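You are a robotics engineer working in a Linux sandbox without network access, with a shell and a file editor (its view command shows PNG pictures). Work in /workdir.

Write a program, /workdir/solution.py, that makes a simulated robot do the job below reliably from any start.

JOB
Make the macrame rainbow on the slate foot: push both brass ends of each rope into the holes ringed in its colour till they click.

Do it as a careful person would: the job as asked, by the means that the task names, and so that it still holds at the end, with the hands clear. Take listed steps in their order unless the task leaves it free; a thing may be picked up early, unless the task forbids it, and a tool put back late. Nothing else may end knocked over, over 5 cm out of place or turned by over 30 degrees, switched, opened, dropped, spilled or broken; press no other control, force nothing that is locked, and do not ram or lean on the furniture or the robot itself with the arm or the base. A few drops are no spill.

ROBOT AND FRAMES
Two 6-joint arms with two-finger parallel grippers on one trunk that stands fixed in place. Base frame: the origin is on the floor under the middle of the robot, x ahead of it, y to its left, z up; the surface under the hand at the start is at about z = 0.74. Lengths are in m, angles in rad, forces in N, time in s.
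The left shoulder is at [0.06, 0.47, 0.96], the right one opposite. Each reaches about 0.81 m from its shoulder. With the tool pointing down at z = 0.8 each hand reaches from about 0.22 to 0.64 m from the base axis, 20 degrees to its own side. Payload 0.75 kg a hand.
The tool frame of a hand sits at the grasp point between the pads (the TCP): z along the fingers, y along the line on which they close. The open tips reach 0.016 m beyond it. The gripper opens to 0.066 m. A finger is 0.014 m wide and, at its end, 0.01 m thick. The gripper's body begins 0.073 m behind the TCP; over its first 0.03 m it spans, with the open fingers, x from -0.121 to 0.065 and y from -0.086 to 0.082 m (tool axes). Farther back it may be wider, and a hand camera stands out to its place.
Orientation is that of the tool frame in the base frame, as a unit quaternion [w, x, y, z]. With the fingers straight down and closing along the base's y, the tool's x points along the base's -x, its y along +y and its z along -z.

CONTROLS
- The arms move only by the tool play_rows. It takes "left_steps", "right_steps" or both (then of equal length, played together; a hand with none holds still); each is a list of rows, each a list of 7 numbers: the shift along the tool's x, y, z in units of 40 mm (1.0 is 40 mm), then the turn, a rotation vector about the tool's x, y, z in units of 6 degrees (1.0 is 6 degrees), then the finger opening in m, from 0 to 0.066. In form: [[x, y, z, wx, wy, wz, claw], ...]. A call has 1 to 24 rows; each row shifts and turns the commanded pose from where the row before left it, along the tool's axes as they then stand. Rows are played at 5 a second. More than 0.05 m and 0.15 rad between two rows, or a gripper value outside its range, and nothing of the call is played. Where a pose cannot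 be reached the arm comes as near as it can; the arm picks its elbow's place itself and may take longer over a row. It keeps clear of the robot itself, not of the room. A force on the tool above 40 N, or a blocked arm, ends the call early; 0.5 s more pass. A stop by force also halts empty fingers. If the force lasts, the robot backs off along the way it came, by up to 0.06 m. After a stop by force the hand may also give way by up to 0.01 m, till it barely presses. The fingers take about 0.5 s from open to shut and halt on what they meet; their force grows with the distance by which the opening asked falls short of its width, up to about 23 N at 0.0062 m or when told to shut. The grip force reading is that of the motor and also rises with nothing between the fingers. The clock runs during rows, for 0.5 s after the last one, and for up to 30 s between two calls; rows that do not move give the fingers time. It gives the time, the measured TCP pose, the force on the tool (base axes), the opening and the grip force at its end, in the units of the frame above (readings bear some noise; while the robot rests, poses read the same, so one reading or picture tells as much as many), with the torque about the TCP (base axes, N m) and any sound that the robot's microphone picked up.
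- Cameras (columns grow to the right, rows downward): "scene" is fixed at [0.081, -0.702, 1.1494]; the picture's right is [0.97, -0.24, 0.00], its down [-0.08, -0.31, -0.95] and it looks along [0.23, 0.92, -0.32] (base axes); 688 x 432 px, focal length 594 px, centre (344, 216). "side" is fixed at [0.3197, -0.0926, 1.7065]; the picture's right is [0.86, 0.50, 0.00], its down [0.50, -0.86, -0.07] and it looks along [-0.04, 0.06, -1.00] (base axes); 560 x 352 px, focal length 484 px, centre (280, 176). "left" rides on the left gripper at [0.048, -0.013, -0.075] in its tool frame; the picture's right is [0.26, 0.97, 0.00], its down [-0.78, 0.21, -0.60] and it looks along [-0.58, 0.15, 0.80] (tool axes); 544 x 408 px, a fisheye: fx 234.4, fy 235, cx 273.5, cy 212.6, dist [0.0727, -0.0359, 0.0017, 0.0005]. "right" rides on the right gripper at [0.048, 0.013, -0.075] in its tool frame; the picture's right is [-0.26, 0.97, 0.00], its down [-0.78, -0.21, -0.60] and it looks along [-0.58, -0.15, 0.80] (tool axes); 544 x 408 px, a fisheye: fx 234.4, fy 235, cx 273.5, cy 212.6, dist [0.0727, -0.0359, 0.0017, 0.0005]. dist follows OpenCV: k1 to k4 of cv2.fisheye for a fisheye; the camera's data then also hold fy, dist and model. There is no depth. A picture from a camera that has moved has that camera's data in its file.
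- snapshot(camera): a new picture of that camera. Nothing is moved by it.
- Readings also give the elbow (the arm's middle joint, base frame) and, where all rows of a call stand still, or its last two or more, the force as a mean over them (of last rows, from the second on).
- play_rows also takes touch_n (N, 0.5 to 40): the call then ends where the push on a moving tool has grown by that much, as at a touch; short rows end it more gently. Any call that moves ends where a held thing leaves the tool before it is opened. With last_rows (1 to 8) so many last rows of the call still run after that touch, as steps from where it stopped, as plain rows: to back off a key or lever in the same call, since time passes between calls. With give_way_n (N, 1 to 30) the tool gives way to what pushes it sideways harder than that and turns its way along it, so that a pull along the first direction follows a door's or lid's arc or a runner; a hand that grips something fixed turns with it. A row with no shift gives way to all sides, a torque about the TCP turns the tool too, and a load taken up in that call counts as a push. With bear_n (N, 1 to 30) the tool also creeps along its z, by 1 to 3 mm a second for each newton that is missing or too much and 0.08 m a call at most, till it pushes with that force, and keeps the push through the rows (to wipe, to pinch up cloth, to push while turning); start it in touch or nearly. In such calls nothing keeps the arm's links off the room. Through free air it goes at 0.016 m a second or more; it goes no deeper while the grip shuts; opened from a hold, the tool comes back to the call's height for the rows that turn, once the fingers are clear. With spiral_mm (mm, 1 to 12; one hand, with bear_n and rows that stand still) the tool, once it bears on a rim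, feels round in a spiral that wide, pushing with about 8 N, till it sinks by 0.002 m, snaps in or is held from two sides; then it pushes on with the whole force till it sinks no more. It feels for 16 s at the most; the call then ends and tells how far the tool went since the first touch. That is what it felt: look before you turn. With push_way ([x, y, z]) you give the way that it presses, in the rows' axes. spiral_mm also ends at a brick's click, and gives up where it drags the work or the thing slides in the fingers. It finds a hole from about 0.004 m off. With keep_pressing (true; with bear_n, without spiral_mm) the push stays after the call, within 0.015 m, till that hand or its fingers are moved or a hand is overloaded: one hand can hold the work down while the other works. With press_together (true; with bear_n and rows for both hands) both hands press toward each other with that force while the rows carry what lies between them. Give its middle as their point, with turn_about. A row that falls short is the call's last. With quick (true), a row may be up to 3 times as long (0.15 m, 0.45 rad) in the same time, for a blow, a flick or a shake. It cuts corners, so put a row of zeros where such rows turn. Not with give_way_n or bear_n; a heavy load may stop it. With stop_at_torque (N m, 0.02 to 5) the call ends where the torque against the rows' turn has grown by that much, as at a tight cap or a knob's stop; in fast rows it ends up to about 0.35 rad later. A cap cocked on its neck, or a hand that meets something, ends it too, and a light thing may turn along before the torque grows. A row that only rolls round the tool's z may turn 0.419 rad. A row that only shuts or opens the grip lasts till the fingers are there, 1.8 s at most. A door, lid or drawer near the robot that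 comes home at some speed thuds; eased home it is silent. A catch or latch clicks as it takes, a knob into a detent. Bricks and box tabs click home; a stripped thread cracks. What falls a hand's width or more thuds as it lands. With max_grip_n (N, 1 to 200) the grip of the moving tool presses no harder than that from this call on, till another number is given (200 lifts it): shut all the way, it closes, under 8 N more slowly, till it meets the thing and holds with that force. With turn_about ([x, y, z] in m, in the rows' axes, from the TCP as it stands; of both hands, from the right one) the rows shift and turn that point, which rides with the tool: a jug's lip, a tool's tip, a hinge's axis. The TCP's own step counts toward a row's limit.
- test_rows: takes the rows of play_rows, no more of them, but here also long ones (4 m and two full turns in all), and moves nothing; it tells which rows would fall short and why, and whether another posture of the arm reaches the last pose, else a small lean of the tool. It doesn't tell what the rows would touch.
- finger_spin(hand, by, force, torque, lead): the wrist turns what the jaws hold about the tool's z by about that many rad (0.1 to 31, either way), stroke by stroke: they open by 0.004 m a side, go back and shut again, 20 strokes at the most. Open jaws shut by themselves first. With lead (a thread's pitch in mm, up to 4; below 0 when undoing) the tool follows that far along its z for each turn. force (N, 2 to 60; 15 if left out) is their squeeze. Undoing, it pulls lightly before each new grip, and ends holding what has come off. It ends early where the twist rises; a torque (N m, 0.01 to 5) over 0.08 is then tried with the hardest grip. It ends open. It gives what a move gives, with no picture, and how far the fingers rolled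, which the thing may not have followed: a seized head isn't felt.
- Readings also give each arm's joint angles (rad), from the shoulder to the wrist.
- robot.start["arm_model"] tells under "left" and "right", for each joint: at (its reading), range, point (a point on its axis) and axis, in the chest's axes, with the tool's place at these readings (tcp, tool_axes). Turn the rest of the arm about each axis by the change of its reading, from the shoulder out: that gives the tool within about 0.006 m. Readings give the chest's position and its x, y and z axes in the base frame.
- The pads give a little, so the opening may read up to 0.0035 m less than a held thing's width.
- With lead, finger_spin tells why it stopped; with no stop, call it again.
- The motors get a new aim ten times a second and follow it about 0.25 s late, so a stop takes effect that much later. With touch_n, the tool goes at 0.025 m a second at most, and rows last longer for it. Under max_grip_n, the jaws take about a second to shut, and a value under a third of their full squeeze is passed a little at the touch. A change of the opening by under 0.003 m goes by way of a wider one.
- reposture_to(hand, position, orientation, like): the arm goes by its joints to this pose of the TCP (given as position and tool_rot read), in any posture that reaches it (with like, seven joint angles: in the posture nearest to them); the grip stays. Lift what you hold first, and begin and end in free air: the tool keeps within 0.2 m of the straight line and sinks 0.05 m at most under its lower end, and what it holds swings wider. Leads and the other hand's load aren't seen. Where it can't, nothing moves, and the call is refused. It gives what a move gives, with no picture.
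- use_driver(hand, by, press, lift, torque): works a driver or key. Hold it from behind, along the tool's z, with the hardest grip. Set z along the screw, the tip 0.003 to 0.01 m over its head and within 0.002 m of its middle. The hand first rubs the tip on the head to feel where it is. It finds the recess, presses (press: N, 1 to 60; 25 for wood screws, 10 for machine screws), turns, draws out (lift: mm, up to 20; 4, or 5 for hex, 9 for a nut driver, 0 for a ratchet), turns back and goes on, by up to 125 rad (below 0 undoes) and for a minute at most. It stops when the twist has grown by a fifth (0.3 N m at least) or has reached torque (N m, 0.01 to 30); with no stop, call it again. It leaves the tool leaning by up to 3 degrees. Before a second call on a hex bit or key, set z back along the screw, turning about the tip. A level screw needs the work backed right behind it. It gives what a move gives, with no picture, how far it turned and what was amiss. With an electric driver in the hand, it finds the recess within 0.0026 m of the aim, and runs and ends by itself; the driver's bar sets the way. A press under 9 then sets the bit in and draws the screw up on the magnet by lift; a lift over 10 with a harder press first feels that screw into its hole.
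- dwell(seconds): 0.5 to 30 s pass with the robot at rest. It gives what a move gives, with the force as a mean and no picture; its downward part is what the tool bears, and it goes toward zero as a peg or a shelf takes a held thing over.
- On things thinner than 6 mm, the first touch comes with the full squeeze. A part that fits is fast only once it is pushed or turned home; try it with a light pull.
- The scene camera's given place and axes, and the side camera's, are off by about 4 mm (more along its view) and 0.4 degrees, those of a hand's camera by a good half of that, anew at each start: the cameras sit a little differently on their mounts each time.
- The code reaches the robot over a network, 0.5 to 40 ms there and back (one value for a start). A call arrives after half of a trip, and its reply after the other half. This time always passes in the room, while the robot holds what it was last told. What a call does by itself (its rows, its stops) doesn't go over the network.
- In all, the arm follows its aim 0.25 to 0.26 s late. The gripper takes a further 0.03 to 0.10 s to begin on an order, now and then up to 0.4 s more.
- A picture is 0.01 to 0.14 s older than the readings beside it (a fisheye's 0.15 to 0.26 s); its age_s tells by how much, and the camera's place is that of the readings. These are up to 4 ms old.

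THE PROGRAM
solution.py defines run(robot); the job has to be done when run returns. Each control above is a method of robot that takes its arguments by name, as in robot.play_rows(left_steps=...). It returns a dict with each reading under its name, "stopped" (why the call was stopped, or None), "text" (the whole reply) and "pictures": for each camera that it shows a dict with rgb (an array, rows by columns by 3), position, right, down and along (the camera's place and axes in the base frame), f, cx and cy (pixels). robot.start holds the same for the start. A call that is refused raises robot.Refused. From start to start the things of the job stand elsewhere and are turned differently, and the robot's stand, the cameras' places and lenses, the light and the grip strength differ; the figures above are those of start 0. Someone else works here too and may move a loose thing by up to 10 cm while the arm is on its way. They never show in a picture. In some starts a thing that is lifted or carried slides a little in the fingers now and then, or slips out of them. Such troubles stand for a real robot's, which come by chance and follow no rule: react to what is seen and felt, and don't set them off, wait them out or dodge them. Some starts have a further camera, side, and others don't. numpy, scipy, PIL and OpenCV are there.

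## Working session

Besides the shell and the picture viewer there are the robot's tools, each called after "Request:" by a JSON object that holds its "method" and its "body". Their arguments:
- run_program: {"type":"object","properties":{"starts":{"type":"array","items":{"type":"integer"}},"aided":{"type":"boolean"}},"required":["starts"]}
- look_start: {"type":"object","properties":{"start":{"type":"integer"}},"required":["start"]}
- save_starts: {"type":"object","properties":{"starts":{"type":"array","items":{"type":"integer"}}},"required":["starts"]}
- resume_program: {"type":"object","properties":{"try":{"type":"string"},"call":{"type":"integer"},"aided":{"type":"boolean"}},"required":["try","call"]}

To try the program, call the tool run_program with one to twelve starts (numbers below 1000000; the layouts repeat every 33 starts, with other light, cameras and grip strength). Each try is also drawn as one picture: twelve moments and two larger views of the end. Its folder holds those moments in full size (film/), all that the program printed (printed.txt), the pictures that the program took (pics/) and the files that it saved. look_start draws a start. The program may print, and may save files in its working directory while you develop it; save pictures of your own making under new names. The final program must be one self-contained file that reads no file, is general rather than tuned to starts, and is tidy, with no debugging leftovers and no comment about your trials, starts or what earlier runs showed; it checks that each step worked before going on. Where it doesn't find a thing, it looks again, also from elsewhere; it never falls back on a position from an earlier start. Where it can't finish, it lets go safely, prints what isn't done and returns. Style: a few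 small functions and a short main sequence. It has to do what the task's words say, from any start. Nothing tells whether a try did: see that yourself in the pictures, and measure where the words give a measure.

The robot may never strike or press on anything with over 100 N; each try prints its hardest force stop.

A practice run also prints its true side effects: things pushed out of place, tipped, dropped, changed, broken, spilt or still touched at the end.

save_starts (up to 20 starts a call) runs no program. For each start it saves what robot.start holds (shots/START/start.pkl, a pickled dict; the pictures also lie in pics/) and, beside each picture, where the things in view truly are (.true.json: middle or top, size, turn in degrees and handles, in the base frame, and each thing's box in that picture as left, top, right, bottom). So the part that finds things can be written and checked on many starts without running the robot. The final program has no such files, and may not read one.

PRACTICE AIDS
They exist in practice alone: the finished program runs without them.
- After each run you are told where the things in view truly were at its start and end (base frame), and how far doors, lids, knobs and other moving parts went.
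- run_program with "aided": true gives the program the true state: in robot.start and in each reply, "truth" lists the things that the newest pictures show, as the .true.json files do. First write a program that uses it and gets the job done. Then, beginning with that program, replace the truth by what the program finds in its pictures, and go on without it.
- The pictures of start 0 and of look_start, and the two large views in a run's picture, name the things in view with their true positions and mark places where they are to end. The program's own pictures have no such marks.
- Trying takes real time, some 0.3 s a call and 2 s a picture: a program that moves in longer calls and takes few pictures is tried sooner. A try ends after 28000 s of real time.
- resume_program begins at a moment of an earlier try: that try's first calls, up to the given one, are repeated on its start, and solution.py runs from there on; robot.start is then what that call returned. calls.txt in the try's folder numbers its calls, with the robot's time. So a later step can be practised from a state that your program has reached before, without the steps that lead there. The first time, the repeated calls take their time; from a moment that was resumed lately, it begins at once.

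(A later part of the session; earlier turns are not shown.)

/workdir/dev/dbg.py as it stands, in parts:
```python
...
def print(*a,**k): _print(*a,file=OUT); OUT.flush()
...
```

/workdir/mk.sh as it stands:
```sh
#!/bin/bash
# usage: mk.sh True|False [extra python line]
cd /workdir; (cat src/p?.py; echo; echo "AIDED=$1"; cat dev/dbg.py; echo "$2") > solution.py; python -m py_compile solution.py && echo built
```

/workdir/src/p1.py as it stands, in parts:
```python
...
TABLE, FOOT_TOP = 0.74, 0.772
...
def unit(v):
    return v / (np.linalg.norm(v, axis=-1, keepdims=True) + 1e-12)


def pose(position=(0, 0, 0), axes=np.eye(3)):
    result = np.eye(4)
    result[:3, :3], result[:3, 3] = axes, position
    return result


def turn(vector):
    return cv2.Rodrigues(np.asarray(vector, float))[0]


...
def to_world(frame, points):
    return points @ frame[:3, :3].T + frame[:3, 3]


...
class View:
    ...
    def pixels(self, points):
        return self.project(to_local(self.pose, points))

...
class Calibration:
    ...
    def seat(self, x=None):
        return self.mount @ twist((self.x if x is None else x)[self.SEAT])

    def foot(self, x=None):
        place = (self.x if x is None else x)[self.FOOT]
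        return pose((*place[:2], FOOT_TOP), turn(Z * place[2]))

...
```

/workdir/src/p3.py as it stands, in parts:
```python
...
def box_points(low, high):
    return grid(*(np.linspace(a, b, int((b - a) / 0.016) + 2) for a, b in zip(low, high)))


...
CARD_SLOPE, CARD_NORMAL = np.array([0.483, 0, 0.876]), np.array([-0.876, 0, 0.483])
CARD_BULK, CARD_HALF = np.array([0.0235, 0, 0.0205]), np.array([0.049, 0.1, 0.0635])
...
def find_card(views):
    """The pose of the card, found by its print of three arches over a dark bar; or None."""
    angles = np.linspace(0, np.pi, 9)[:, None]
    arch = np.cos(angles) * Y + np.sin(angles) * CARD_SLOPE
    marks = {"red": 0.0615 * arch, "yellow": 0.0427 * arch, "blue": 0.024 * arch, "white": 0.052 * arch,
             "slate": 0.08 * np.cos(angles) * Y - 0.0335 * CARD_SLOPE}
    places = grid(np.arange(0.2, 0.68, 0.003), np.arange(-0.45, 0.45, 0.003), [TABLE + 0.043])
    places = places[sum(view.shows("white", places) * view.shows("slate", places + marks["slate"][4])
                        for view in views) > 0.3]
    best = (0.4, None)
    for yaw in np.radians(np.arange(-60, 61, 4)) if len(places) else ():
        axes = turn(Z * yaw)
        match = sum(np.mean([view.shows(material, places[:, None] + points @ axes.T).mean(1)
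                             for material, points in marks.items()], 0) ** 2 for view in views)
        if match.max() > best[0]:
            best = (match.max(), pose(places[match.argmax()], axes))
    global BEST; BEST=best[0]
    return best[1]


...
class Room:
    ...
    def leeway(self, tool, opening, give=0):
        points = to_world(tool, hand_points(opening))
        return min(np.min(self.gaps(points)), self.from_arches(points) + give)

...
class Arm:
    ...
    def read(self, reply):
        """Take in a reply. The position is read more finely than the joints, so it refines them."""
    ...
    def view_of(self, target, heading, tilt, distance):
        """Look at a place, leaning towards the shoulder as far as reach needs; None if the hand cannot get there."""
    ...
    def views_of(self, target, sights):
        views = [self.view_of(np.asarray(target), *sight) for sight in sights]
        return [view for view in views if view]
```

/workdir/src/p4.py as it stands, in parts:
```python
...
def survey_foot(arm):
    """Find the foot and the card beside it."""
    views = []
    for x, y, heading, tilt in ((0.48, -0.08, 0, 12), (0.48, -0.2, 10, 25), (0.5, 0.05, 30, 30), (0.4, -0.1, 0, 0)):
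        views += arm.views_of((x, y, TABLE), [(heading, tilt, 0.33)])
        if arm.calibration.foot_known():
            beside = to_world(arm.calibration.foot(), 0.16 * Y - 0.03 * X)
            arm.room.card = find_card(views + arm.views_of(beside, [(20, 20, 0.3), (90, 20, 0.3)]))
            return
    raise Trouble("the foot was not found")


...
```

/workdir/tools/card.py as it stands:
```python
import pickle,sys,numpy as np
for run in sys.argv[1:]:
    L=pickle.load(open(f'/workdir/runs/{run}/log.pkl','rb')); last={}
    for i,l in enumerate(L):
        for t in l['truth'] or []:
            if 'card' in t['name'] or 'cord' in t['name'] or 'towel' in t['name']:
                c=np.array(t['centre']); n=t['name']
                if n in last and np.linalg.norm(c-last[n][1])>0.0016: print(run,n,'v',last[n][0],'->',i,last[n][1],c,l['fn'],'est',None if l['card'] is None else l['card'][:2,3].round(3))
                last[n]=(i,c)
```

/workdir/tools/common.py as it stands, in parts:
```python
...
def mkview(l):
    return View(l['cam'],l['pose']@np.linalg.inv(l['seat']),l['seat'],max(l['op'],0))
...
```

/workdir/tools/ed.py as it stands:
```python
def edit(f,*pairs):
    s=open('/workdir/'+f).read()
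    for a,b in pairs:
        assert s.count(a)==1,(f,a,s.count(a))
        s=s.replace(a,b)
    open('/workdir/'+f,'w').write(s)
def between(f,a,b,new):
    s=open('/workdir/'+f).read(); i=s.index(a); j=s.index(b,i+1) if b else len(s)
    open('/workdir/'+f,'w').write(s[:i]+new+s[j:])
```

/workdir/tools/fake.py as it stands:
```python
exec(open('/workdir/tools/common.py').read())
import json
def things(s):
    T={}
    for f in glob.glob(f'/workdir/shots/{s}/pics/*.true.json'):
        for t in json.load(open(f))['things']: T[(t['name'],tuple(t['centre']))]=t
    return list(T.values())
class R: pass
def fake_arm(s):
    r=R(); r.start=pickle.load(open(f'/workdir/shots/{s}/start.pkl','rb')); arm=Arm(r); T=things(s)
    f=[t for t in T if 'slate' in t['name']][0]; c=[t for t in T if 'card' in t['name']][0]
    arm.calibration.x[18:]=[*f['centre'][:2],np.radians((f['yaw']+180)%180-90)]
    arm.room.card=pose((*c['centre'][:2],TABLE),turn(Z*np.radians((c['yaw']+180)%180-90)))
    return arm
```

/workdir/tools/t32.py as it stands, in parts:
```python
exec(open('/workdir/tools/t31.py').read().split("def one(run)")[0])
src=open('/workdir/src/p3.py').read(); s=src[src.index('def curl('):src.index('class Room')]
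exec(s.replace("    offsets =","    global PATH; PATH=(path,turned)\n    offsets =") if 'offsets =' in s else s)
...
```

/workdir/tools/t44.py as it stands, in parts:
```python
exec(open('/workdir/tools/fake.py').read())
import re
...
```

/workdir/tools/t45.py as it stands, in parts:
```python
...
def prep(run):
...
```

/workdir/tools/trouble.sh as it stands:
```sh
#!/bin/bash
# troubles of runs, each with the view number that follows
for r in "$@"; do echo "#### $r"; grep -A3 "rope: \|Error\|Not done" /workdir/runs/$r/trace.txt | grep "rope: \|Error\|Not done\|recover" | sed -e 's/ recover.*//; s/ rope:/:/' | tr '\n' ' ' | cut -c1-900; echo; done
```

```bash
cd /workdir && python - <<'EOF'
exec(open('tools/ed.py').read())
edit('tools/fake.py',("arm.room.card=pose((*c['centre'][:2],TABLE),turn(Z*np.radians((c['yaw']+180)%180-90)))",
 "arm.room.card=pose(c['centre'],turn(Z*np.radians((c['yaw']+180)%180-90)))@pose(-CARD_BULK)"))
EOF
cat > tools/t47.py <<'EOF'
exec(open('/workdir/tools/fake.py').read())
S=sorted(int(d) for d in os.listdir('/workdir/shots'))
print(S)
for s in S[:22]:
    arm=fake_arm(s); card=arm.room.card; arm.room.card=None
    def follow(path): arm.q=path[-1]
    arm.follow=follow; arm.look=lambda: arm.tool
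    out=[]
    arm.view_of(np.array((0.48,-0.08,TABLE)),0,12,0.33)
    for tgt,sight in (((-0.03,0.16),(20,20,0.3)),((-0.03,0.25),(0,35,0.3)),((-0.03,0.25),(20,40,0.32)),((-0.03,0.25),(-20,30,0.3))):
        q0=arm.q
        t=arm.view_of(to_world(arm.calibration.foot(),np.r_[tgt,0]),*sight)
        if t is None: out.append('None'); continue
        cam=t@arm.calibration.seat(); d=cam[:3,3]-card[:3,3]
        arm.room.card=card; gap=arm.room.leeway(t,0.066); arm.room.card=None
        out.append('face %.0f off %.0f d %.2f gap %.3f w%d'%(np.degrees(np.arccos(unit(d)@card[:3,:3]@CARD_NORMAL)),np.degrees(np.arccos(-unit(d)@cam[:3,2])),np.linalg.norm(d),gap,arm.wrist))
        if sight!=(20,20,0.3): arm.q=q0
    print(s,' | '.join(out))
EOF
python tools/t47.py
```

```text
[0, 1, 2, 3, 4, 5, 6, 7, 8, 9, 10, 11, 12, 13, 14, 15, 16, 17, 18, 19, 20, 21]
0 face 36 off 37 d 0.30 gap 0.126 w1 | face 12 off 37 d 0.24 gap 0.125 w1 | face 18 off 37 d 0.26 gap 0.135 w1 | face 17 off 35 d 0.29 gap 0.135 w1
1 face 48 off 28 d 0.32 gap 0.105 w1 | face 23 off 27 d 0.30 gap 0.119 w1 | face 30 off 26 d 0.32 gap 0.134 w1 | face 22 off 29 d 0.30 gap 0.123 w1
2 face 56 off 48 d 0.29 gap 0.083 w1 | face 27 off 45 d 0.22 gap 0.076 w1 | face 34 off 43 d 0.25 gap 0.084 w1 | face 29 off 45 d 0.22 gap 0.078 w1
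3 face 61 off 45 d 0.30 gap 0.088 w1 | face 33 off 43 d 0.23 gap 0.077 w1 | face 40 off 40 d 0.26 gap 0.085 w1 | face 33 off 44 d 0.24 gap 0.079 w1
4 face 26 off 24 d 0.33 gap 0.183 w1 | face 2 off 23 d 0.33 gap 0.089 w1 | face 5 off 23 d 0.35 gap 0.116 w1 | face 7 off 24 d 0.33 gap 0.088 w1
5 face 51 off 38 d 0.32 gap 0.107 w1 | face 24 off 37 d 0.27 gap 0.127 w1 | face 31 off 33 d 0.30 gap 0.135 w1 | face 25 off 40 d 0.27 gap 0.130 w1
6 face 50 off 28 d 0.35 gap 0.131 w1 | face 24 off 24 d 0.35 gap 0.112 w1 | face 32 off 21 d 0.38 gap 0.104 w1 | face 23 off 30 d 0.34 gap 0.112 w1
7 face 54 off 46 d 0.30 gap 0.089 w1 | face 29 off 46 d 0.23 gap 0.087 w1 | face 35 off 42 d 0.26 gap 0.095 w1 | face 29 off 47 d 0.23 gap 0.092 w1
8 face 49 off 30 d 0.33 gap 0.113 w1 | face 24 off 30 d 0.29 gap 0.110 w1 | face 30 off 28 d 0.31 gap 0.139 w1 | face 24 off 31 d 0.29 gap 0.115 w1
9 face 33 off 29 d 0.32 gap 0.151 w1 | face 7 off 27 d 0.30 gap 0.122 w1 | face 13 off 26 d 0.32 gap 0.152 w1 | face 11 off 29 d 0.30 gap 0.128 w1
10 face 26 off 21 d 0.35 gap 0.194 w1 | face 2 off 21 d 0.35 gap 0.089 w1 | face 7 off 21 d 0.36 gap 0.114 w1 | face 5 off 23 d 0.34 gap 0.083 w1
11 face 43 off 39 d 0.31 gap 0.111 w1 | face 21 off 41 d 0.25 gap 0.118 w1 | face 25 off 38 d 0.28 gap 0.132 w1 | face 24 off 43 d 0.24 gap 0.111 w1
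12 face 50 off 36 d 0.30 gap 0.099 w1 | face 22 off 35 d 0.26 gap 0.120 w1 | face 29 off 34 d 0.28 gap 0.126 w1 | face 24 off 36 d 0.26 gap 0.122 w1
13 face 38 off 27 d 0.34 gap 0.146 w1 | face 14 off 25 d 0.33 gap 0.077 w1 | face 18 off 23 d 0.35 gap 0.109 w1 | face 14 off 27 d 0.32 gap 0.078 w1
14 face 61 off 45 d 0.31 gap 0.093 w1 | face 33 off 42 d 0.25 gap 0.094 w1 | face 39 off 38 d 0.28 gap 0.100 w1 | face 34 off 45 d 0.25 gap 0.096 w1
15 face 30 off 23 d 0.34 gap 0.177 w1 | face 5 off 21 d 0.35 gap 0.117 w1 | face 10 off 20 d 0.37 gap 0.126 w1 | face 8 off 25 d 0.35 gap 0.113 w1
16 face 32 off 28 d 0.33 gap 0.163 w1 | face 5 off 24 d 0.33 gap 0.099 w1 | face 10 off 22 d 0.35 gap 0.124 w1 | face 10 off 27 d 0.32 gap 0.098 w1
17 face 23 off 29 d 0.32 gap 0.180 w1 | face 19 off 27 d 0.29 gap 0.089 w1 | face 15 off 27 d 0.31 gap 0.117 w1 | face 22 off 28 d 0.29 gap 0.089 w1
18 face 37 off 31 d 0.33 gap 0.150 w1 | face 11 off 27 d 0.32 gap 0.132 w1 | face 15 off 24 d 0.35 gap 0.133 w1 | face 15 off 32 d 0.31 gap 0.137 w1
19 face 66 off 39 d 0.31 gap 0.093 w1 | face 40 off 38 d 0.26 gap 0.081 w1 | face 48 off 34 d 0.29 gap 0.083 w1 | face 38 off 41 d 0.26 gap 0.084 w1
20 face 40 off 39 d 0.29 gap 0.109 w1 | face 23 off 35 d 0.25 gap 0.121 w1 | face 20 off 35 d 0.28 gap 0.146 w1 | face 29 off 35 d 0.25 gap 0.114 w1
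21 face 42 off 29 d 0.34 gap 0.128 w1 | face 17 off 26 d 0.33 gap 0.094 w1 | face 21 off 23 d 0.35 gap 0.110 w1 | face 18 off 29 d 0.33 gap 0.094 w1
```

```bash
cd /workdir && sed -i 's/(((-0.03,0.16),(20,20,0.3)),((-0.03,0.25),(0,35,0.3)),((-0.03,0.25),(20,40,0.32)),((-0.03,0.25),(-20,30,0.3)))/(((-0.03,0.18),(20,20,0.3)),((-0.03,0.18),(-15,38,0.32)),((-0.03,0.18),(0,42,0.32)),((-0.03,0.18),(90,20,0.3)))/' tools/t47.py && python tools/t47.py
```

```text
[0, 1, 2, 3, 4, 5, 6, 7, 8, 9, 10, 11, 12, 13, 14, 15, 16, 17, 18, 19, 20, 21]
0 face 35 off 37 d 0.29 gap 0.117 w1 | face 10 off 41 d 0.28 gap 0.123 w1 | face 10 off 38 d 0.28 gap 0.119 w1 | face 61 off 20 d 0.33 gap 0.104 w1
1 face 46 off 27 d 0.31 gap 0.099 w1 | face 24 off 35 d 0.32 gap 0.121 w1 | face 27 off 31 d 0.32 gap 0.124 w1 | face 74 off 15 d 0.34 gap 0.100 w1
2 face 55 off 47 d 0.28 gap 0.083 w1 | face 27 off 50 d 0.25 gap 0.108 w1 | face 29 off 47 d 0.25 gap 0.103 w1 | face 81 off 24 d 0.35 gap 0.102 w1
3 face 59 off 45 d 0.29 gap 0.083 w1 | face 33 off 50 d 0.26 gap 0.103 w1 | face 35 off 46 d 0.27 gap 0.099 w1 | face 84 off 21 d 0.36 gap 0.109 w1
4 face 24 off 23 d 0.33 gap 0.186 w1 | face 2 off 33 d 0.35 gap 0.093 w1 | face 3 off 29 d 0.35 gap 0.096 w1 | face 49 off 18 d 0.34 gap 0.131 w1
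5 face 48 off 37 d 0.31 gap 0.110 w1 | face 24 off 45 d 0.29 gap 0.133 w1 | face 27 off 41 d 0.30 gap 0.133 w1 | face 74 off 14 d 0.36 gap 0.119 w1
6 face 47 off 26 d 0.34 gap 0.122 w1 | face 26 off 38 d 0.34 gap 0.121 w1 | face 31 off 33 d 0.36 gap 0.116 w1 | face 72 off 10 d 0.37 gap 0.126 w1
7 face 53 off 45 d 0.29 gap 0.087 w1 | face 27 off 51 d 0.25 gap 0.115 w1 | face 30 off 47 d 0.26 gap 0.118 w1 | face 77 off 20 d 0.36 gap 0.119 w1
8 face 47 off 29 d 0.32 gap 0.102 w1 | face 25 off 38 d 0.32 gap 0.112 w1 | face 28 off 34 d 0.33 gap 0.111 w1 | face 74 off 15 d 0.35 gap 0.108 w1
9 face 32 off 28 d 0.32 gap 0.149 w1 | face 10 off 36 d 0.31 gap 0.141 w1 | face 10 off 32 d 0.32 gap 0.141 w1 | face 57 off 16 d 0.34 gap 0.104 w1
10 face 24 off 20 d 0.35 gap 0.178 w1 | face 4 off 31 d 0.37 gap 0.089 w1 | face 7 off 27 d 0.37 gap 0.097 w1 | face 49 off 19 d 0.35 gap 0.140 w1
11 face 40 off 39 d 0.30 gap 0.113 w1 | face 17 off 45 d 0.28 gap 0.154 w1 | face 18 off 41 d 0.29 gap 0.159 w1 | face 64 off 16 d 0.36 gap 0.120 w1
12 face 48 off 36 d 0.29 gap 0.092 w1 | face 22 off 41 d 0.28 gap 0.128 w1 | face 24 off 38 d 0.29 gap 0.128 w1 | face 75 off 18 d 0.34 gap 0.100 w1
13 face 35 off 25 d 0.33 gap 0.149 w1 | face 16 off 36 d 0.34 gap 0.087 w1 | face 16 off 31 d 0.34 gap 0.110 w1 | face 61 off 14 d 0.35 gap 0.105 w1
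14 face 59 off 44 d 0.30 gap 0.091 w1 | face 34 off 51 d 0.27 gap 0.111 w1 | face 36 off 47 d 0.28 gap 0.107 w1 | face 83 off 17 d 0.37 gap 0.124 w1
15 face 28 off 21 d 0.34 gap 0.180 w1 | face 7 off 33 d 0.35 gap 0.119 w1 | face 8 off 28 d 0.36 gap 0.124 w1 | face 53 off 15 d 0.35 gap 0.126 w1
16 face 30 off 26 d 0.33 gap 0.165 w1 | face 8 off 36 d 0.33 gap 0.105 w1 | face 8 off 31 d 0.34 gap 0.111 w1 | face 55 off 14 d 0.35 gap 0.106 w1
17 face 19 off 28 d 0.32 gap 0.184 w1 | face 17 off 36 d 0.32 gap 0.092 w1 | face 17 off 32 d 0.32 gap 0.111 w1 | face 40 off 17 d 0.34 gap 0.145 w1
18 face 35 off 29 d 0.33 gap 0.152 w1 | face 13 off 40 d 0.32 gap 0.138 w1 | face 13 off 35 d 0.33 gap 0.125 w1 | face 59 off 10 d 0.37 gap 0.122 w1
19 face 63 off 38 d 0.30 gap 0.091 w1 | face 41 off 46 d 0.28 gap 0.095 w1 | face 45 off 42 d 0.29 gap 0.092 w1 | face 89 off 15 d 0.36 gap 0.113 w1
20 face 36 off 39 d 0.28 gap 0.116 w1 | face 22 off 41 d 0.27 gap 0.140 w1 | face 19 off 39 d 0.27 gap 0.146 w1 | face 58 off 21 d 0.33 gap 0.105 w1
21 face 40 off 27 d 0.33 gap 0.134 w1 | face 19 off 38 d 0.34 gap 0.100 w1 | face 21 off 33 d 0.34 gap 0.106 w1 | face 65 off 12 d 0.36 gap 0.112 w1
```

```bash
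cd /workdir && python - <<'EOF'
exec(open('tools/ed.py').read())
edit('src/p4.py',("""            beside = to_world(arm.calibration.foot(), 0.16 * Y - 0.03 * X)
            arm.room.card = find_card(views + arm.views_of(beside, [(20, 20, 0.3), (90, 20, 0.3)]))
""","""            beside = to_world(arm.calibration.foot(), 0.18 * Y - 0.03 * X)
            arm.room.card = find_card(views + arm.views_of(beside, [(0, 42, 0.32), (20, 20, 0.3), (90, 20, 0.3)]))
"""))
edit('src/p3.py',("best = (0.4, None)","best = (0.0, None)"))
EOF
cat > tools/t48.py <<'EOF'
exec(open('/workdir/tools/t45.py').read().split("def one")[0])
def one(run):
    L,n,T,F=prep(run)
    if T is None: return run,0,0
    V=[mkview(l) for l in L[1:n]]
    find_card(V); real=BEST
    P=pose(T['centre'],turn(Z*np.radians((T['yaw']+180)%180-90)))
    for v in V:
        hull=cv2.convexHull(v.pixels(to_world(P,box_points(-CARD_HALF-0.01,CARD_HALF+0.01))).round().astype(np.int32))
        for m in ('red','yellow','blue'): cv2.fillConvexPoly(v.like[m],hull,0)
    find_card(V); a=BEST
    for v in V:
        hull=cv2.convexHull(v.pixels(to_world(P,box_points(-CARD_HALF-0.01,CARD_HALF+0.01))).round().astype(np.int32))
        for m in v.like: cv2.fillConvexPoly(v.like[m],hull,0)
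    find_card(V)
    return run,real,a,BEST
for r in Pool(2).map(one,sys.argv[1:],1): print(r[0],np.round(r[1:],2))
EOF
python tools/t48.py $(cd runs; ls -d 034* 035*)
```

```text
034_start13 [1.14 0.21 0.  ]
034_start16 [1.97 0.31 0.  ]
034_start33 [1.72 0.27 0.  ]
034_start34 [0.94 0.19 0.  ]
034_start37 [2.47 0.39 0.  ]
034_start38 [1.16 0.2  0.04]
034_start46 [1.26 0.24 0.16]
034_start49 [1.83 0.28 0.08]
034_start52 [0.38 0.14 0.04]
034_start67 [0.95 0.18 0.  ]
034_start71 [1.2 0.2 0. ]
034_start76 [1.61 0.33 0.  ]
035_start34 [1.   0.21 0.  ]
035_start68 [0.79 0.1  0.  ]
035_start69 [0.66 0.13 0.05]
035_start72 [0.98 0.24 0.03]
035_start73 [1.53 0.26 0.06]
035_start74 [1.61 0.27 0.02]
035_start75 [2.17 0.3  0.05]
035_start77 [2.22 0.36 0.02]
035_start78 [1.44 0.25 0.05]
035_start80 [0.84 0.15 0.04]
035_start81 [2.3  0.35 0.04]
035_start83 [2.   0.3  0.04]
```

```bash
cd /workdir && python - <<'EOF'
exec(open('tools/ed.py').read())
edit('src/p3.py',("best = (0.0, None)","best = (0.3, None)"),("    global BEST; BEST=best[0]\n",""))
EOF
./mk.sh True "G['max']=20"
```

```text
built
```

Request:
{"method": "run_program", "body": {"starts": [85,101,102,84,86,87,66,70,109,100,82,107], "aided": true}}

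```text
start 85: the program ran to its end; ended at 581 s after 470 calls; force stops 0; side effects: none; picture: runs/036_start85/film.png
truly, at the start (base frame, m): blue rope middle [0.34, -0.25, 0.747]; blue rope brass end middle [0.358, -0.189, 0.748], turned -36.0 degrees; blue rope brass end middle [0.391, -0.211, 0.748], turned 146.0 degrees; yellow rope middle [0.299, -0.061, 0.747]; yellow rope brass end middle [0.28, 0.023, 0.748], turned -2.0 degrees; yellow rope brass end middle [0.319, 0.021, 0.748], turned 180.0 degrees; red rope middle [0.219, -0.146, 0.747]; red rope brass end middle [0.219, -0.04, 0.748], turned -9.0 degrees; red rope brass end middle [0.258, -0.048, 0.748], turned 169.0 degrees; rainbow picture card middle [0.454, 0.145, 0.803], turned -120.0 degrees; slate rainbow foot middle [0.487, -0.148, 0.756], turned -96.0 degrees; maroon cord middle [0.616, -0.002, 0.741]; white cord middle [0.616, -0.288, 0.741]
truly, at the end (base frame, m): blue rope middle [0.484, -0.149, 0.838]; blue rope brass end middle [0.48, -0.184, 0.778], turned -7.0 degrees; blue rope brass end middle [0.489, -0.113, 0.778], turned 15.0 degrees; yellow rope middle [0.486, -0.146, 0.858]; yellow rope brass end middle [0.476, -0.212, 0.778], turned -16.0 degrees; yellow rope brass end middle [0.492, -0.085, 0.778], turned -8.0 degrees; red rope middle [0.486, -0.149, 0.877]; red rope brass end middle [0.473, -0.239, 0.778], turned -4.0 degrees; red rope brass end middle [0.496, -0.058, 0.778], turned 4.0 degrees; white cord middle [0.616, -0.288, 0.741]; slate rainbow foot middle [0.484, -0.148, 0.756], turned -97.0 degrees
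SEATED {'red': {1, -1}, 'yellow': {1, -1}, 'blue': {1, -1}}

start 101: the program ran to its end; ended at 603 s after 503 calls; force stops 0; side effects: none; picture: runs/036_start101/film.png
truly, at the start (base frame, m): blue rope middle [0.397, -0.155, 0.747]; blue rope brass end middle [0.382, -0.094, 0.748], turned -115.0 degrees; blue rope brass end middle [0.421, -0.096, 0.748], turned 177.0 degrees; yellow rope middle [0.346, -0.049, 0.747]; yellow rope brass end middle [0.338, 0.036, 0.748], turned -24.0 degrees; yellow rope brass end middle [0.377, 0.03, 0.748], turned 175.0 degrees; red rope middle [0.267, -0.077, 0.747]; red rope brass end middle [0.262, 0.028, 0.748], turned -3.0 degrees; red rope brass end middle [0.301, 0.025, 0.748], turned 174.0 degrees; rainbow picture card middle [0.425, 0.189, 0.803], turned -95.0 degrees; slate rainbow foot middle [0.512, -0.08, 0.756], turned -96.0 degrees
truly, at the end (base frame, m): blue rope middle [0.514, -0.079, 0.838]; blue rope brass end middle [0.508, -0.115, 0.778], turned -7.0 degrees; blue rope brass end middle [0.516, -0.044, 0.778], turned -15.0 degrees; yellow rope middle [0.513, -0.079, 0.858]; yellow rope brass end middle [0.505, -0.142, 0.778], turned -3.0 degrees; yellow rope brass end middle [0.519, -0.016, 0.778], turned -4.0 degrees; red rope middle [0.52, -0.082, 0.877]; red rope brass end middle [0.502, -0.17, 0.778], turned 26.0 degrees; red rope brass end middle [0.522, 0.012, 0.779], turned 14.0 degrees; slate rainbow foot middle [0.512, -0.079, 0.756], turned -96.0 degrees; rainbow picture card middle [0.425, 0.189, 0.803], turned -95.0 degrees
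SEATED {'red': {1, -1}, 'yellow': {1, -1}, 'blue': {1, -1}}

start 102: the program ran to its end; ended at 646 s after 513 calls; force stops 0; side effects: none; picture: runs/036_start102/film.png
truly, at the start (base frame, m): blue rope middle [0.361, -0.104, 0.747]; blue rope brass end middle [0.373, -0.042, 0.748], turned -31.0 degrees; blue rope brass end middle [0.408, -0.061, 0.748], turned 152.0 degrees; yellow rope middle [0.273, -0.009, 0.747]; yellow rope brass end middle [0.284, 0.078, 0.748], turned -107.0 degrees; yellow rope brass end middle [0.321, 0.06, 0.748], turned -135.0 degrees; red rope middle [0.249, -0.322, 0.753]; red rope brass end middle [0.338, -0.266, 0.749], turned -9.0 degrees; red rope brass end middle [0.335, -0.325, 0.749], turned 26.0 degrees; rainbow picture card middle [0.431, 0.202, 0.803], turned -104.0 degrees; white cord middle [0.616, -0.238, 0.741]; slate rainbow foot middle [0.504, -0.08, 0.756], turned -95.0 degrees
truly, at the end (base frame, m): blue rope middle [0.505, -0.081, 0.838]; blue rope brass end middle [0.5, -0.116, 0.778], turned -4.0 degrees; blue rope brass end middle [0.507, -0.045, 0.778], turned -4.0 degrees; yellow rope middle [0.505, -0.08, 0.857]; yellow rope brass end middle [0.497, -0.144, 0.778], turned -2.0 degrees; yellow rope brass end middle [0.509, -0.017, 0.778], turned -3.0 degrees; red rope middle [0.526, -0.088, 0.872]; red rope brass end middle [0.512, 0.01, 0.778], turned 169.0 degrees; red rope brass end middle [0.494, -0.172, 0.778], turned -149.0 degrees; white cord middle [0.616, -0.238, 0.741]; slate rainbow foot middle [0.503, -0.081, 0.756], turned -96.0 degrees; rainbow picture card middle [0.431, 0.202, 0.803], turned -104.0 degrees
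SEATED {'red': {1, -1}, 'yellow': {1, -1}, 'blue': {1, -1}}

start 84: the program ran to its end; ended at 690 s after 555 calls; force stops 0; side effects: none; picture: runs/036_start84/film.png
truly, at the start (base frame, m): blue rope middle [0.359, -0.081, 0.747]; blue rope brass end middle [0.343, -0.02, 0.748], turned -5.0 degrees; blue rope brass end middle [0.383, -0.022, 0.748], turned 177.0 degrees; yellow rope middle [0.285, -0.161, 0.747]; yellow rope brass end middle [0.265, -0.079, 0.748], turned -12.0 degrees; yellow rope brass end middle [0.305, -0.079, 0.748], turned -177.0 degrees; red rope middle [0.22, -0.063, 0.747]; red rope brass end middle [0.267, 0.027, 0.748], turned -24.0 degrees; red rope brass end middle [0.303, 0.009, 0.748], turned 154.0 degrees; rainbow picture card middle [0.489, 0.143, 0.803], turned -84.0 degrees; slate rainbow foot middle [0.518, -0.153, 0.756], turned -78.0 degrees; maroon cord middle [0.616, -0.002, 0.741]
truly, at the end (base frame, m): blue rope middle [0.519, -0.153, 0.838]; blue rope brass end middle [0.524, -0.188, 0.778], turned 11.0 degrees; blue rope brass end middle [0.51, -0.118, 0.778], turned 12.0 degrees; yellow rope middle [0.517, -0.153, 0.858]; yellow rope brass end middle [0.53, -0.215, 0.778], turned 15.0 degrees; yellow rope brass end middle [0.504, -0.091, 0.778], turned 15.0 degrees; red rope middle [0.528, -0.16, 0.875]; red rope brass end middle [0.535, -0.243, 0.778], turned 14.0 degrees; red rope brass end middle [0.499, -0.063, 0.778], turned 15.0 degrees; slate rainbow foot middle [0.517, -0.153, 0.756], turned -78.0 degrees; white cord middle [0.616, -0.288, 0.741]
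SEATED {'red': {1, -1}, 'yellow': {1, -1}, 'blue': {1, -1}}

start 86: the program ran to its end; ended at 548 s after 448 calls; force stops 0; side effects: none; picture: runs/036_start86/film.png
truly, at the start (base frame, m): blue rope middle [0.44, -0.282, 0.747]; blue rope brass end middle [0.398, -0.234, 0.748], turned 21.0 degrees; blue rope brass end middle [0.435, -0.219, 0.748], turned -156.0 degrees; yellow rope middle [0.405, -0.133, 0.747]; yellow rope brass end middle [0.411, -0.049, 0.748], turned -27.0 degrees; yellow rope brass end middle [0.449, -0.061, 0.748], turned 165.0 degrees; red rope middle [0.294, -0.116, 0.747]; red rope brass end middle [0.291, -0.01, 0.748], turned -7.0 degrees; red rope brass end middle [0.33, -0.017, 0.748], turned 170.0 degrees; rainbow picture card middle [0.49, 0.101, 0.803], turned -72.0 degrees; slate rainbow foot middle [0.558, -0.161, 0.756], turned -89.0 degrees; maroon cord middle [0.666, -0.052, 0.741]; white cord middle [0.666, -0.338, 0.741]
truly, at the end (base frame, m): blue rope middle [0.559, -0.162, 0.838]; blue rope brass end middle [0.557, -0.197, 0.778], turned 1.0 degrees; blue rope brass end middle [0.557, -0.125, 0.778], turned -1.0 degrees; yellow rope middle [0.558, -0.161, 0.858]; yellow rope brass end middle [0.557, -0.225, 0.778], turned 3.0 degrees; yellow rope brass end middle [0.556, -0.097, 0.778], turned 5.0 degrees; red rope middle [0.567, -0.161, 0.877]; red rope brass end middle [0.558, -0.253, 0.778], turned 30.0 degrees; red rope brass end middle [0.556, -0.07, 0.778], turned 2.0 degrees; slate rainbow foot middle [0.557, -0.161, 0.756], turned -89.0 degrees; white cord middle [0.666, -0.338, 0.741]
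SEATED {'red': {1, -1}, 'yellow': {1, -1}, 'blue': {1, -1}}

start 87: the program ran to its end; ended at 578 s after 465 calls; force stops 0; side effects: none; picture: runs/036_start87/film.png
truly, at the start (base frame, m): blue rope middle [0.332, -0.016, 0.747]; blue rope brass end middle [0.328, 0.048, 0.748], turned -149.0 degrees; blue rope brass end middle [0.361, 0.034, 0.748], turned 159.0 degrees; yellow rope middle [0.261, -0.141, 0.747]; yellow rope brass end middle [0.268, -0.062, 0.748], turned -24.0 degrees; yellow rope brass end middle [0.289, -0.062, 0.748], turned 175.0 degrees; red rope middle [0.214, -0.022, 0.747]; red rope brass end middle [0.202, 0.083, 0.748], turned -2.0 degrees; red rope brass end middle [0.241, 0.081, 0.748], turned 175.0 degrees; slate rainbow foot middle [0.473, -0.062, 0.756], turned -76.0 degrees; rainbow picture card middle [0.447, 0.208, 0.803], turned -97.0 degrees; white cord middle [0.616, -0.238, 0.741]; maroon cord middle [0.616, 0.048, 0.741]
truly, at the end (base frame, m): blue rope middle [0.468, -0.059, 0.836]; blue rope brass end middle [0.476, -0.101, 0.778], turned 23.0 degrees; blue rope brass end middle [0.46, -0.032, 0.778], turned 6.0 degrees; yellow rope middle [0.469, -0.067, 0.858]; yellow rope brass end middle [0.482, -0.128, 0.778], turned 5.0 degrees; yellow rope brass end middle [0.454, -0.004, 0.778], turned 12.0 degrees; red rope middle [0.475, -0.066, 0.877]; red rope brass end middle [0.488, -0.155, 0.778], turned 26.0 degrees; red rope brass end middle [0.448, 0.023, 0.778], turned 11.0 degrees; slate rainbow foot middle [0.468, -0.066, 0.756], turned -77.0 degrees; white cord middle [0.616, -0.238, 0.741]; rainbow picture card middle [0.447, 0.208, 0.803], turned -97.0 degrees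; maroon cord middle [0.616, 0.048, 0.741]
SEATED {'red': {1, -1}, 'yellow': {1, -1}, 'blue': {1, -1}}

start 66: the program ran to its end; ended at 606 s after 483 calls; force stops 0; side effects: none; picture: runs/036_start66/film.png
truly, at the start (base frame, m): blue rope middle [0.357, -0.038, 0.747]; blue rope brass end middle [0.352, 0.025, 0.748], turned -15.0 degrees; blue rope brass end middle [0.391, 0.016, 0.748], turned 168.0 degrees; yellow rope middle [0.242, -0.026, 0.757]; yellow rope brass end middle [0.26, 0.057, 0.748], turned -114.0 degrees; yellow rope brass end middle [0.305, 0.031, 0.748], turned 157.0 degrees; red rope middle [0.247, -0.117, 0.753]; red rope brass end middle [0.198, -0.015, 0.748], turned -154.0 degrees; red rope brass end middle [0.264, -0.019, 0.748], turned 178.0 degrees; slate rainbow foot middle [0.508, -0.08, 0.756], turned -107.0 degrees; rainbow picture card middle [0.504, 0.179, 0.803], turned -79.0 degrees; white cord middle [0.616, -0.238, 0.741]; maroon cord middle [0.616, 0.048, 0.741]
truly, at the end (base frame, m): blue rope middle [0.507, -0.08, 0.838]; blue rope brass end middle [0.497, -0.114, 0.778], turned -46.0 degrees; blue rope brass end middle [0.518, -0.046, 0.778], turned -19.0 degrees; yellow rope middle [0.517, -0.082, 0.855]; yellow rope brass end middle [0.526, -0.019, 0.778], turned 124.0 degrees; yellow rope brass end middle [0.489, -0.141, 0.778], turned 122.0 degrees; red rope middle [0.501, -0.075, 0.874]; red rope brass end middle [0.481, -0.168, 0.778], turned 13.0 degrees; red rope brass end middle [0.534, 0.007, 0.778], turned 9.0 degrees; slate rainbow foot middle [0.507, -0.08, 0.756], turned -107.0 degrees; white cord middle [0.616, -0.238, 0.741]; rainbow picture card middle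 [0.504, 0.179, 0.803], turned -79.0 degrees; maroon cord middle [0.616, 0.048, 0.741]
SEATED {'red': {1, -1}, 'yellow': {1, -1}, 'blue': {1, -1}}

start 70: the program ran to its end; ended at 824 s after 631 calls; force stops 0; side effects: none; picture: runs/036_start70/film.png
truly, at the start (base frame, m): blue rope middle [0.315, -0.069, 0.768]; blue rope brass end middle [0.375, -0.047, 0.749], turned 154.0 degrees; blue rope brass end middle [0.37, -0.103, 0.749], turned 171.0 degrees; yellow rope middle [0.319, -0.085, 0.747]; yellow rope brass end middle [0.296, -0.003, 0.748], turned 1.0 degrees; yellow rope brass end middle [0.338, 0.0, 0.748], turned 86.0 degrees; red rope middle [0.215, -0.076, 0.747]; red rope brass end middle [0.2, 0.029, 0.748], turned -1.0 degrees; red rope brass end middle [0.24, 0.027, 0.748], turned 176.0 degrees; slate rainbow foot middle [0.488, -0.061, 0.756], turned -88.0 degrees; rainbow picture card middle [0.513, 0.193, 0.803], turned -81.0 degrees
truly, at the end (base frame, m): blue rope middle [0.481, -0.064, 0.838]; blue rope brass end middle [0.48, -0.1, 0.778], turned -6.0 degrees; blue rope brass end middle [0.483, -0.029, 0.778], turned 5.0 degrees; yellow rope middle [0.483, -0.065, 0.858]; yellow rope brass end middle [0.479, -0.128, 0.779], turned 11.0 degrees; yellow rope brass end middle [0.484, -0.001, 0.778], turned 3.0 degrees; red rope middle [0.493, -0.065, 0.876]; red rope brass end middle [0.477, -0.156, 0.778], turned 29.0 degrees; red rope brass end middle [0.486, 0.027, 0.778], turned -1.0 degrees; slate rainbow foot middle [0.482, -0.065, 0.756], turned -93.0 degrees
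SEATED {'red': {1, -1}, 'yellow': {1, -1}, 'blue': {1, -1}}

start 109: the program ran to its end; ended at 715 s after 556 calls; force stops 0; side effects: none; picture: runs/036_start109/film.png
truly, at the start (base frame, m): blue rope middle [0.343, 0.016, 0.747]; blue rope brass end middle [0.346, 0.081, 0.748], turned -31.0 degrees; blue rope brass end middle [0.382, 0.063, 0.748], turned 155.0 degrees; yellow rope middle [0.289, -0.056, 0.753]; yellow rope brass end middle [0.265, 0.021, 0.748], turned -3.0 degrees; yellow rope brass end middle [0.305, 0.021, 0.748], turned -175.0 degrees; red rope middle [0.221, -0.101, 0.747]; red rope brass end middle [0.19, 0.0, 0.748], turned 9.0 degrees; red rope brass end middle [0.229, 0.004, 0.748], turned -174.0 degrees; rainbow picture card middle [0.518, 0.2, 0.803], turned -87.0 degrees; slate rainbow foot middle [0.461, -0.052, 0.756], turned -90.0 degrees; maroon cord middle [0.616, 0.098, 0.741]; white cord middle [0.616, -0.188, 0.741]
truly, at the end (base frame, m): blue rope middle [0.462, -0.049, 0.838]; blue rope brass end middle [0.46, -0.088, 0.778], turned -31.0 degrees; blue rope brass end middle [0.461, -0.017, 0.778], turned 0.0 degrees; yellow rope middle [0.463, -0.052, 0.858]; yellow rope brass end middle [0.462, 0.011, 0.778], turned -25.0 degrees; yellow rope brass end middle [0.46, -0.116, 0.779], turned -3.0 degrees; red rope middle [0.471, -0.052, 0.877]; red rope brass end middle [0.46, -0.144, 0.778], turned 4.0 degrees; red rope brass end middle [0.462, 0.039, 0.779], turned -25.0 degrees; slate rainbow foot middle [0.461, -0.052, 0.756], turned -91.0 degrees; white cord middle [0.616, -0.188, 0.741]
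SEATED {'red': {1, -1}, 'yellow': {1, -1}, 'blue': {1, -1}}

start 100: the program ran to its end; ended at 849 s after 689 calls; force stops 0; side effects: none; picture: runs/036_start100/film.png
truly, at the start (base frame, m): blue rope middle [0.316, -0.084, 0.747]; blue rope brass end middle [0.315, -0.022, 0.748], turned -149.0 degrees; blue rope brass end middle [0.355, -0.033, 0.748], turned 162.0 degrees; yellow rope middle [0.3, -0.176, 0.75]; yellow rope brass end middle [0.274, -0.08, 0.748], turned 176.0 degrees; yellow rope brass end middle [0.384, -0.127, 0.75], turned 119.0 degrees; red rope middle [0.173, -0.249, 0.746]; red rope brass end middle [0.193, -0.146, 0.748], turned -103.0 degrees; red rope brass end middle [0.23, -0.16, 0.748], turned 158.0 degrees; slate rainbow foot middle [0.448, -0.142, 0.756], turned -95.0 degrees; white cord middle [0.616, -0.288, 0.741]; rainbow picture card middle [0.468, 0.118, 0.803], turned -110.0 degrees; maroon cord middle [0.616, -0.002, 0.741]
truly, at the end (base frame, m): blue rope middle [0.447, -0.144, 0.838]; blue rope brass end middle [0.442, -0.178, 0.778], turned -7.0 degrees; blue rope brass end middle [0.45, -0.107, 0.778], turned -9.0 degrees; yellow rope middle [0.435, -0.14, 0.855]; yellow rope brass end middle [0.438, -0.206, 0.778], turned -42.0 degrees; yellow rope brass end middle [0.454, -0.08, 0.778], turned -29.0 degrees; red rope middle [0.454, -0.145, 0.877]; red rope brass end middle [0.435, -0.234, 0.778], turned -3.0 degrees; red rope brass end middle [0.457, -0.052, 0.778], turned -8.0 degrees; slate rainbow foot middle [0.446, -0.143, 0.756], turned -97.0 degrees; white cord middle [0.616, -0.288, 0.741]
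SEATED {'red': {1, -1}, 'yellow': {1, -1}, 'blue': {1, -1}}

start 82: the program ran to its end; ended at 636 s after 496 calls; force stops 0; side effects: none; picture: runs/036_start82/film.png
truly, at the start (base frame, m): blue rope middle [0.325, -0.173, 0.747]; blue rope brass end middle [0.345, -0.113, 0.748], turned -38.0 degrees; blue rope brass end middle [0.377, -0.136, 0.748], turned 145.0 degrees; yellow rope middle [0.321, -0.066, 0.747]; yellow rope brass end middle [0.347, 0.014, 0.748], turned -41.0 degrees; yellow rope brass end middle [0.381, -0.006, 0.748], turned 152.0 degrees; red rope middle [0.15, -0.105, 0.743]; red rope brass end middle [0.194, -0.01, 0.748], turned -113.0 degrees; red rope brass end middle [0.227, -0.033, 0.748], turned 144.0 degrees; rainbow picture card middle [0.475, 0.197, 0.803], turned -84.0 degrees; slate rainbow foot middle [0.5, -0.063, 0.756], turned -76.0 degrees; white cord middle [0.616, -0.238, 0.741]; maroon cord middle [0.616, 0.048, 0.741]; red tea towel middle [0.491, -0.704, 0.756]
truly, at the end (base frame, m): blue rope middle [0.5, -0.063, 0.838]; blue rope brass end middle [0.506, -0.098, 0.778], turned 16.0 degrees; blue rope brass end middle [0.49, -0.029, 0.778], turned 11.0 degrees; yellow rope middle [0.499, -0.064, 0.858]; yellow rope brass end middle [0.513, -0.126, 0.778], turned 16.0 degrees; yellow rope brass end middle [0.483, -0.002, 0.778], turned 23.0 degrees; red rope middle [0.511, -0.06, 0.875]; red rope brass end middle [0.52, -0.153, 0.778], turned 43.0 degrees; red rope brass end middle [0.476, 0.025, 0.778], turned 0.0 degrees; white cord middle [0.616, -0.238, 0.741]; slate rainbow foot middle [0.498, -0.064, 0.756], turned -76.0 degrees; rainbow picture card middle [0.475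, 0.197, 0.803], turned -84.0 degrees; red tea towel middle [0.491, -0.704, 0.756]
SEATED {'red': {1, -1}, 'yellow': {1, -1}, 'blue': {1, -1}}

start 107: the program ran to its end; ended at 635 s after 518 calls; force stops 0; side effects: none; picture: runs/036_start107/film.png
truly, at the start (base frame, m): blue rope middle [0.353, -0.089, 0.747]; blue rope brass end middle [0.333, -0.028, 0.748], turned -117.0 degrees; blue rope brass end middle [0.373, -0.028, 0.748], turned -179.0 degrees; yellow rope middle [0.331, -0.036, 0.752]; yellow rope brass end middle [0.311, 0.045, 0.748], turned 3.0 degrees; yellow rope brass end middle [0.351, 0.047, 0.748], turned -177.0 degrees; red rope middle [0.258, -0.115, 0.747]; red rope brass end middle [0.203, -0.025, 0.748], turned 22.0 degrees; red rope brass end middle [0.24, -0.011, 0.748], turned -160.0 degrees; slate rainbow foot middle [0.461, -0.093, 0.756], turned -99.0 degrees; rainbow picture card middle [0.488, 0.177, 0.803], turned -107.0 degrees; white cord middle [0.616, -0.238, 0.741]; maroon cord middle [0.616, 0.048, 0.741]
truly, at the end (base frame, m): blue rope middle [0.461, -0.093, 0.838]; blue rope brass end middle [0.454, -0.128, 0.778], turned -10.0 degrees; blue rope brass end middle [0.466, -0.057, 0.778], turned 1.0 degrees; yellow rope middle [0.454, -0.094, 0.857]; yellow rope brass end middle [0.449, -0.155, 0.778], turned -8.0 degrees; yellow rope brass end middle [0.47, -0.03, 0.778], turned -7.0 degrees; red rope middle [0.47, -0.094, 0.877]; red rope brass end middle [0.444, -0.183, 0.778], turned 19.0 degrees; red rope brass end middle [0.475, -0.003, 0.778], turned -7.0 degrees; slate rainbow foot middle [0.46, -0.093, 0.756], turned -100.0 degrees; white cord middle [0.616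, -0.238, 0.741]; maroon cord middle [0.616, 0.048, 0.741]; rainbow picture card middle [0.488, 0.177, 0.803], turned -107.0 degrees
SEATED {'red': {1, -1}, 'yellow': {1, -1}, 'blue': {1, -1}}
```

```bash
cd /workdir; R=$(cd runs; ls -d 036*); tools/trouble.sh $R; python tools/card.py $R; grep -h survey_foot runs/036*/trace.txt; cp -r src src_bak_036
```

```text
#### 036_start100
red: the plug is hidden, or not where it was seen [166 199s v34] blue: the grip is too shallow [515 633s v97] 

#### 036_start101
yellow: the arm fell short: stopped in row 1 (right hand): the held thing left the tool; the commanded pose is now the measured one [202 238s v40] yellow: something is in the fingers' way [300 354s v59] 

#### 036_start102
yellow: something is in the fingers' way [312 399s v58] 

#### 036_start107
yellow: the arm fell short: stopped (right hand): the held thing left the tool; the commanded pose is now the measured one [259 308s v50] 

#### 036_start109

#### 036_start66

#### 036_start70
yellow: the grip is too shallow [355 450s v66] blue: the pin is jammed [550 725s v97] 

#### 036_start82

#### 036_start84
red: out of reach red: the arm fell short: stopped (right hand): the held thing left the tool; the commanded pose is now the measured one [221 272s v42] 

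#### 036_start85

#### 036_start86

#### 036_start87

[15 13s v4] survey_foot foot [ 0.4535 -0.1562 -0.1228] card [[0.46, 0.11], [0.94, -0.34]] (9.9s)
[15 13s v4] survey_foot foot [ 0.5087 -0.0803 -0.107 ] card [[0.4, 0.19], [1.0, -0.07]] (10.4s)
[15 13s v4] survey_foot foot [ 0.5049 -0.0857 -0.0958] card [[0.41, 0.21], [0.98, -0.21]] (8.7s)
[15 13s v4] survey_foot foot [ 0.4669 -0.0945 -0.1591] card [[0.47, 0.18], [0.96, -0.28]] (10.2s)
[15 13s v4] survey_foot foot [ 0.4615 -0.0544 -0.0044] card [[0.5, 0.2], [1.0, 0.07]] (9.0s)
[15 13s v4] survey_foot foot [ 0.4978 -0.0753 -0.2839] card [[0.47, 0.18], [0.98, 0.21]] (9.4s)
[15 13s v4] survey_foot foot [ 0.4929 -0.0649  0.0226] card [[0.5, 0.19], [0.99, 0.14]] (11.4s)
[15 13s v4] survey_foot foot [ 0.5068 -0.0709  0.2363] card [[0.46, 0.19], [1.0, 0.07]] (10.7s)
[15 13s v4] survey_foot foot [ 0.509  -0.1503  0.2148] card [[0.45, 0.14], [0.99, 0.14]] (10.0s)
[15 13s v4] survey_foot foot [ 0.4878 -0.1538 -0.1317] card [[0.44, 0.16], [0.85, -0.53]] (9.0s)
[15 14s v4] survey_foot foot [ 0.548  -0.1532  0.0196] card [[0.46, 0.1], [0.96, 0.28]] (11.1s)
[15 13s v4] survey_foot foot [ 0.484  -0.0612  0.2477] card [[0.43, 0.21], [0.99, -0.14]] (10.8s)
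```

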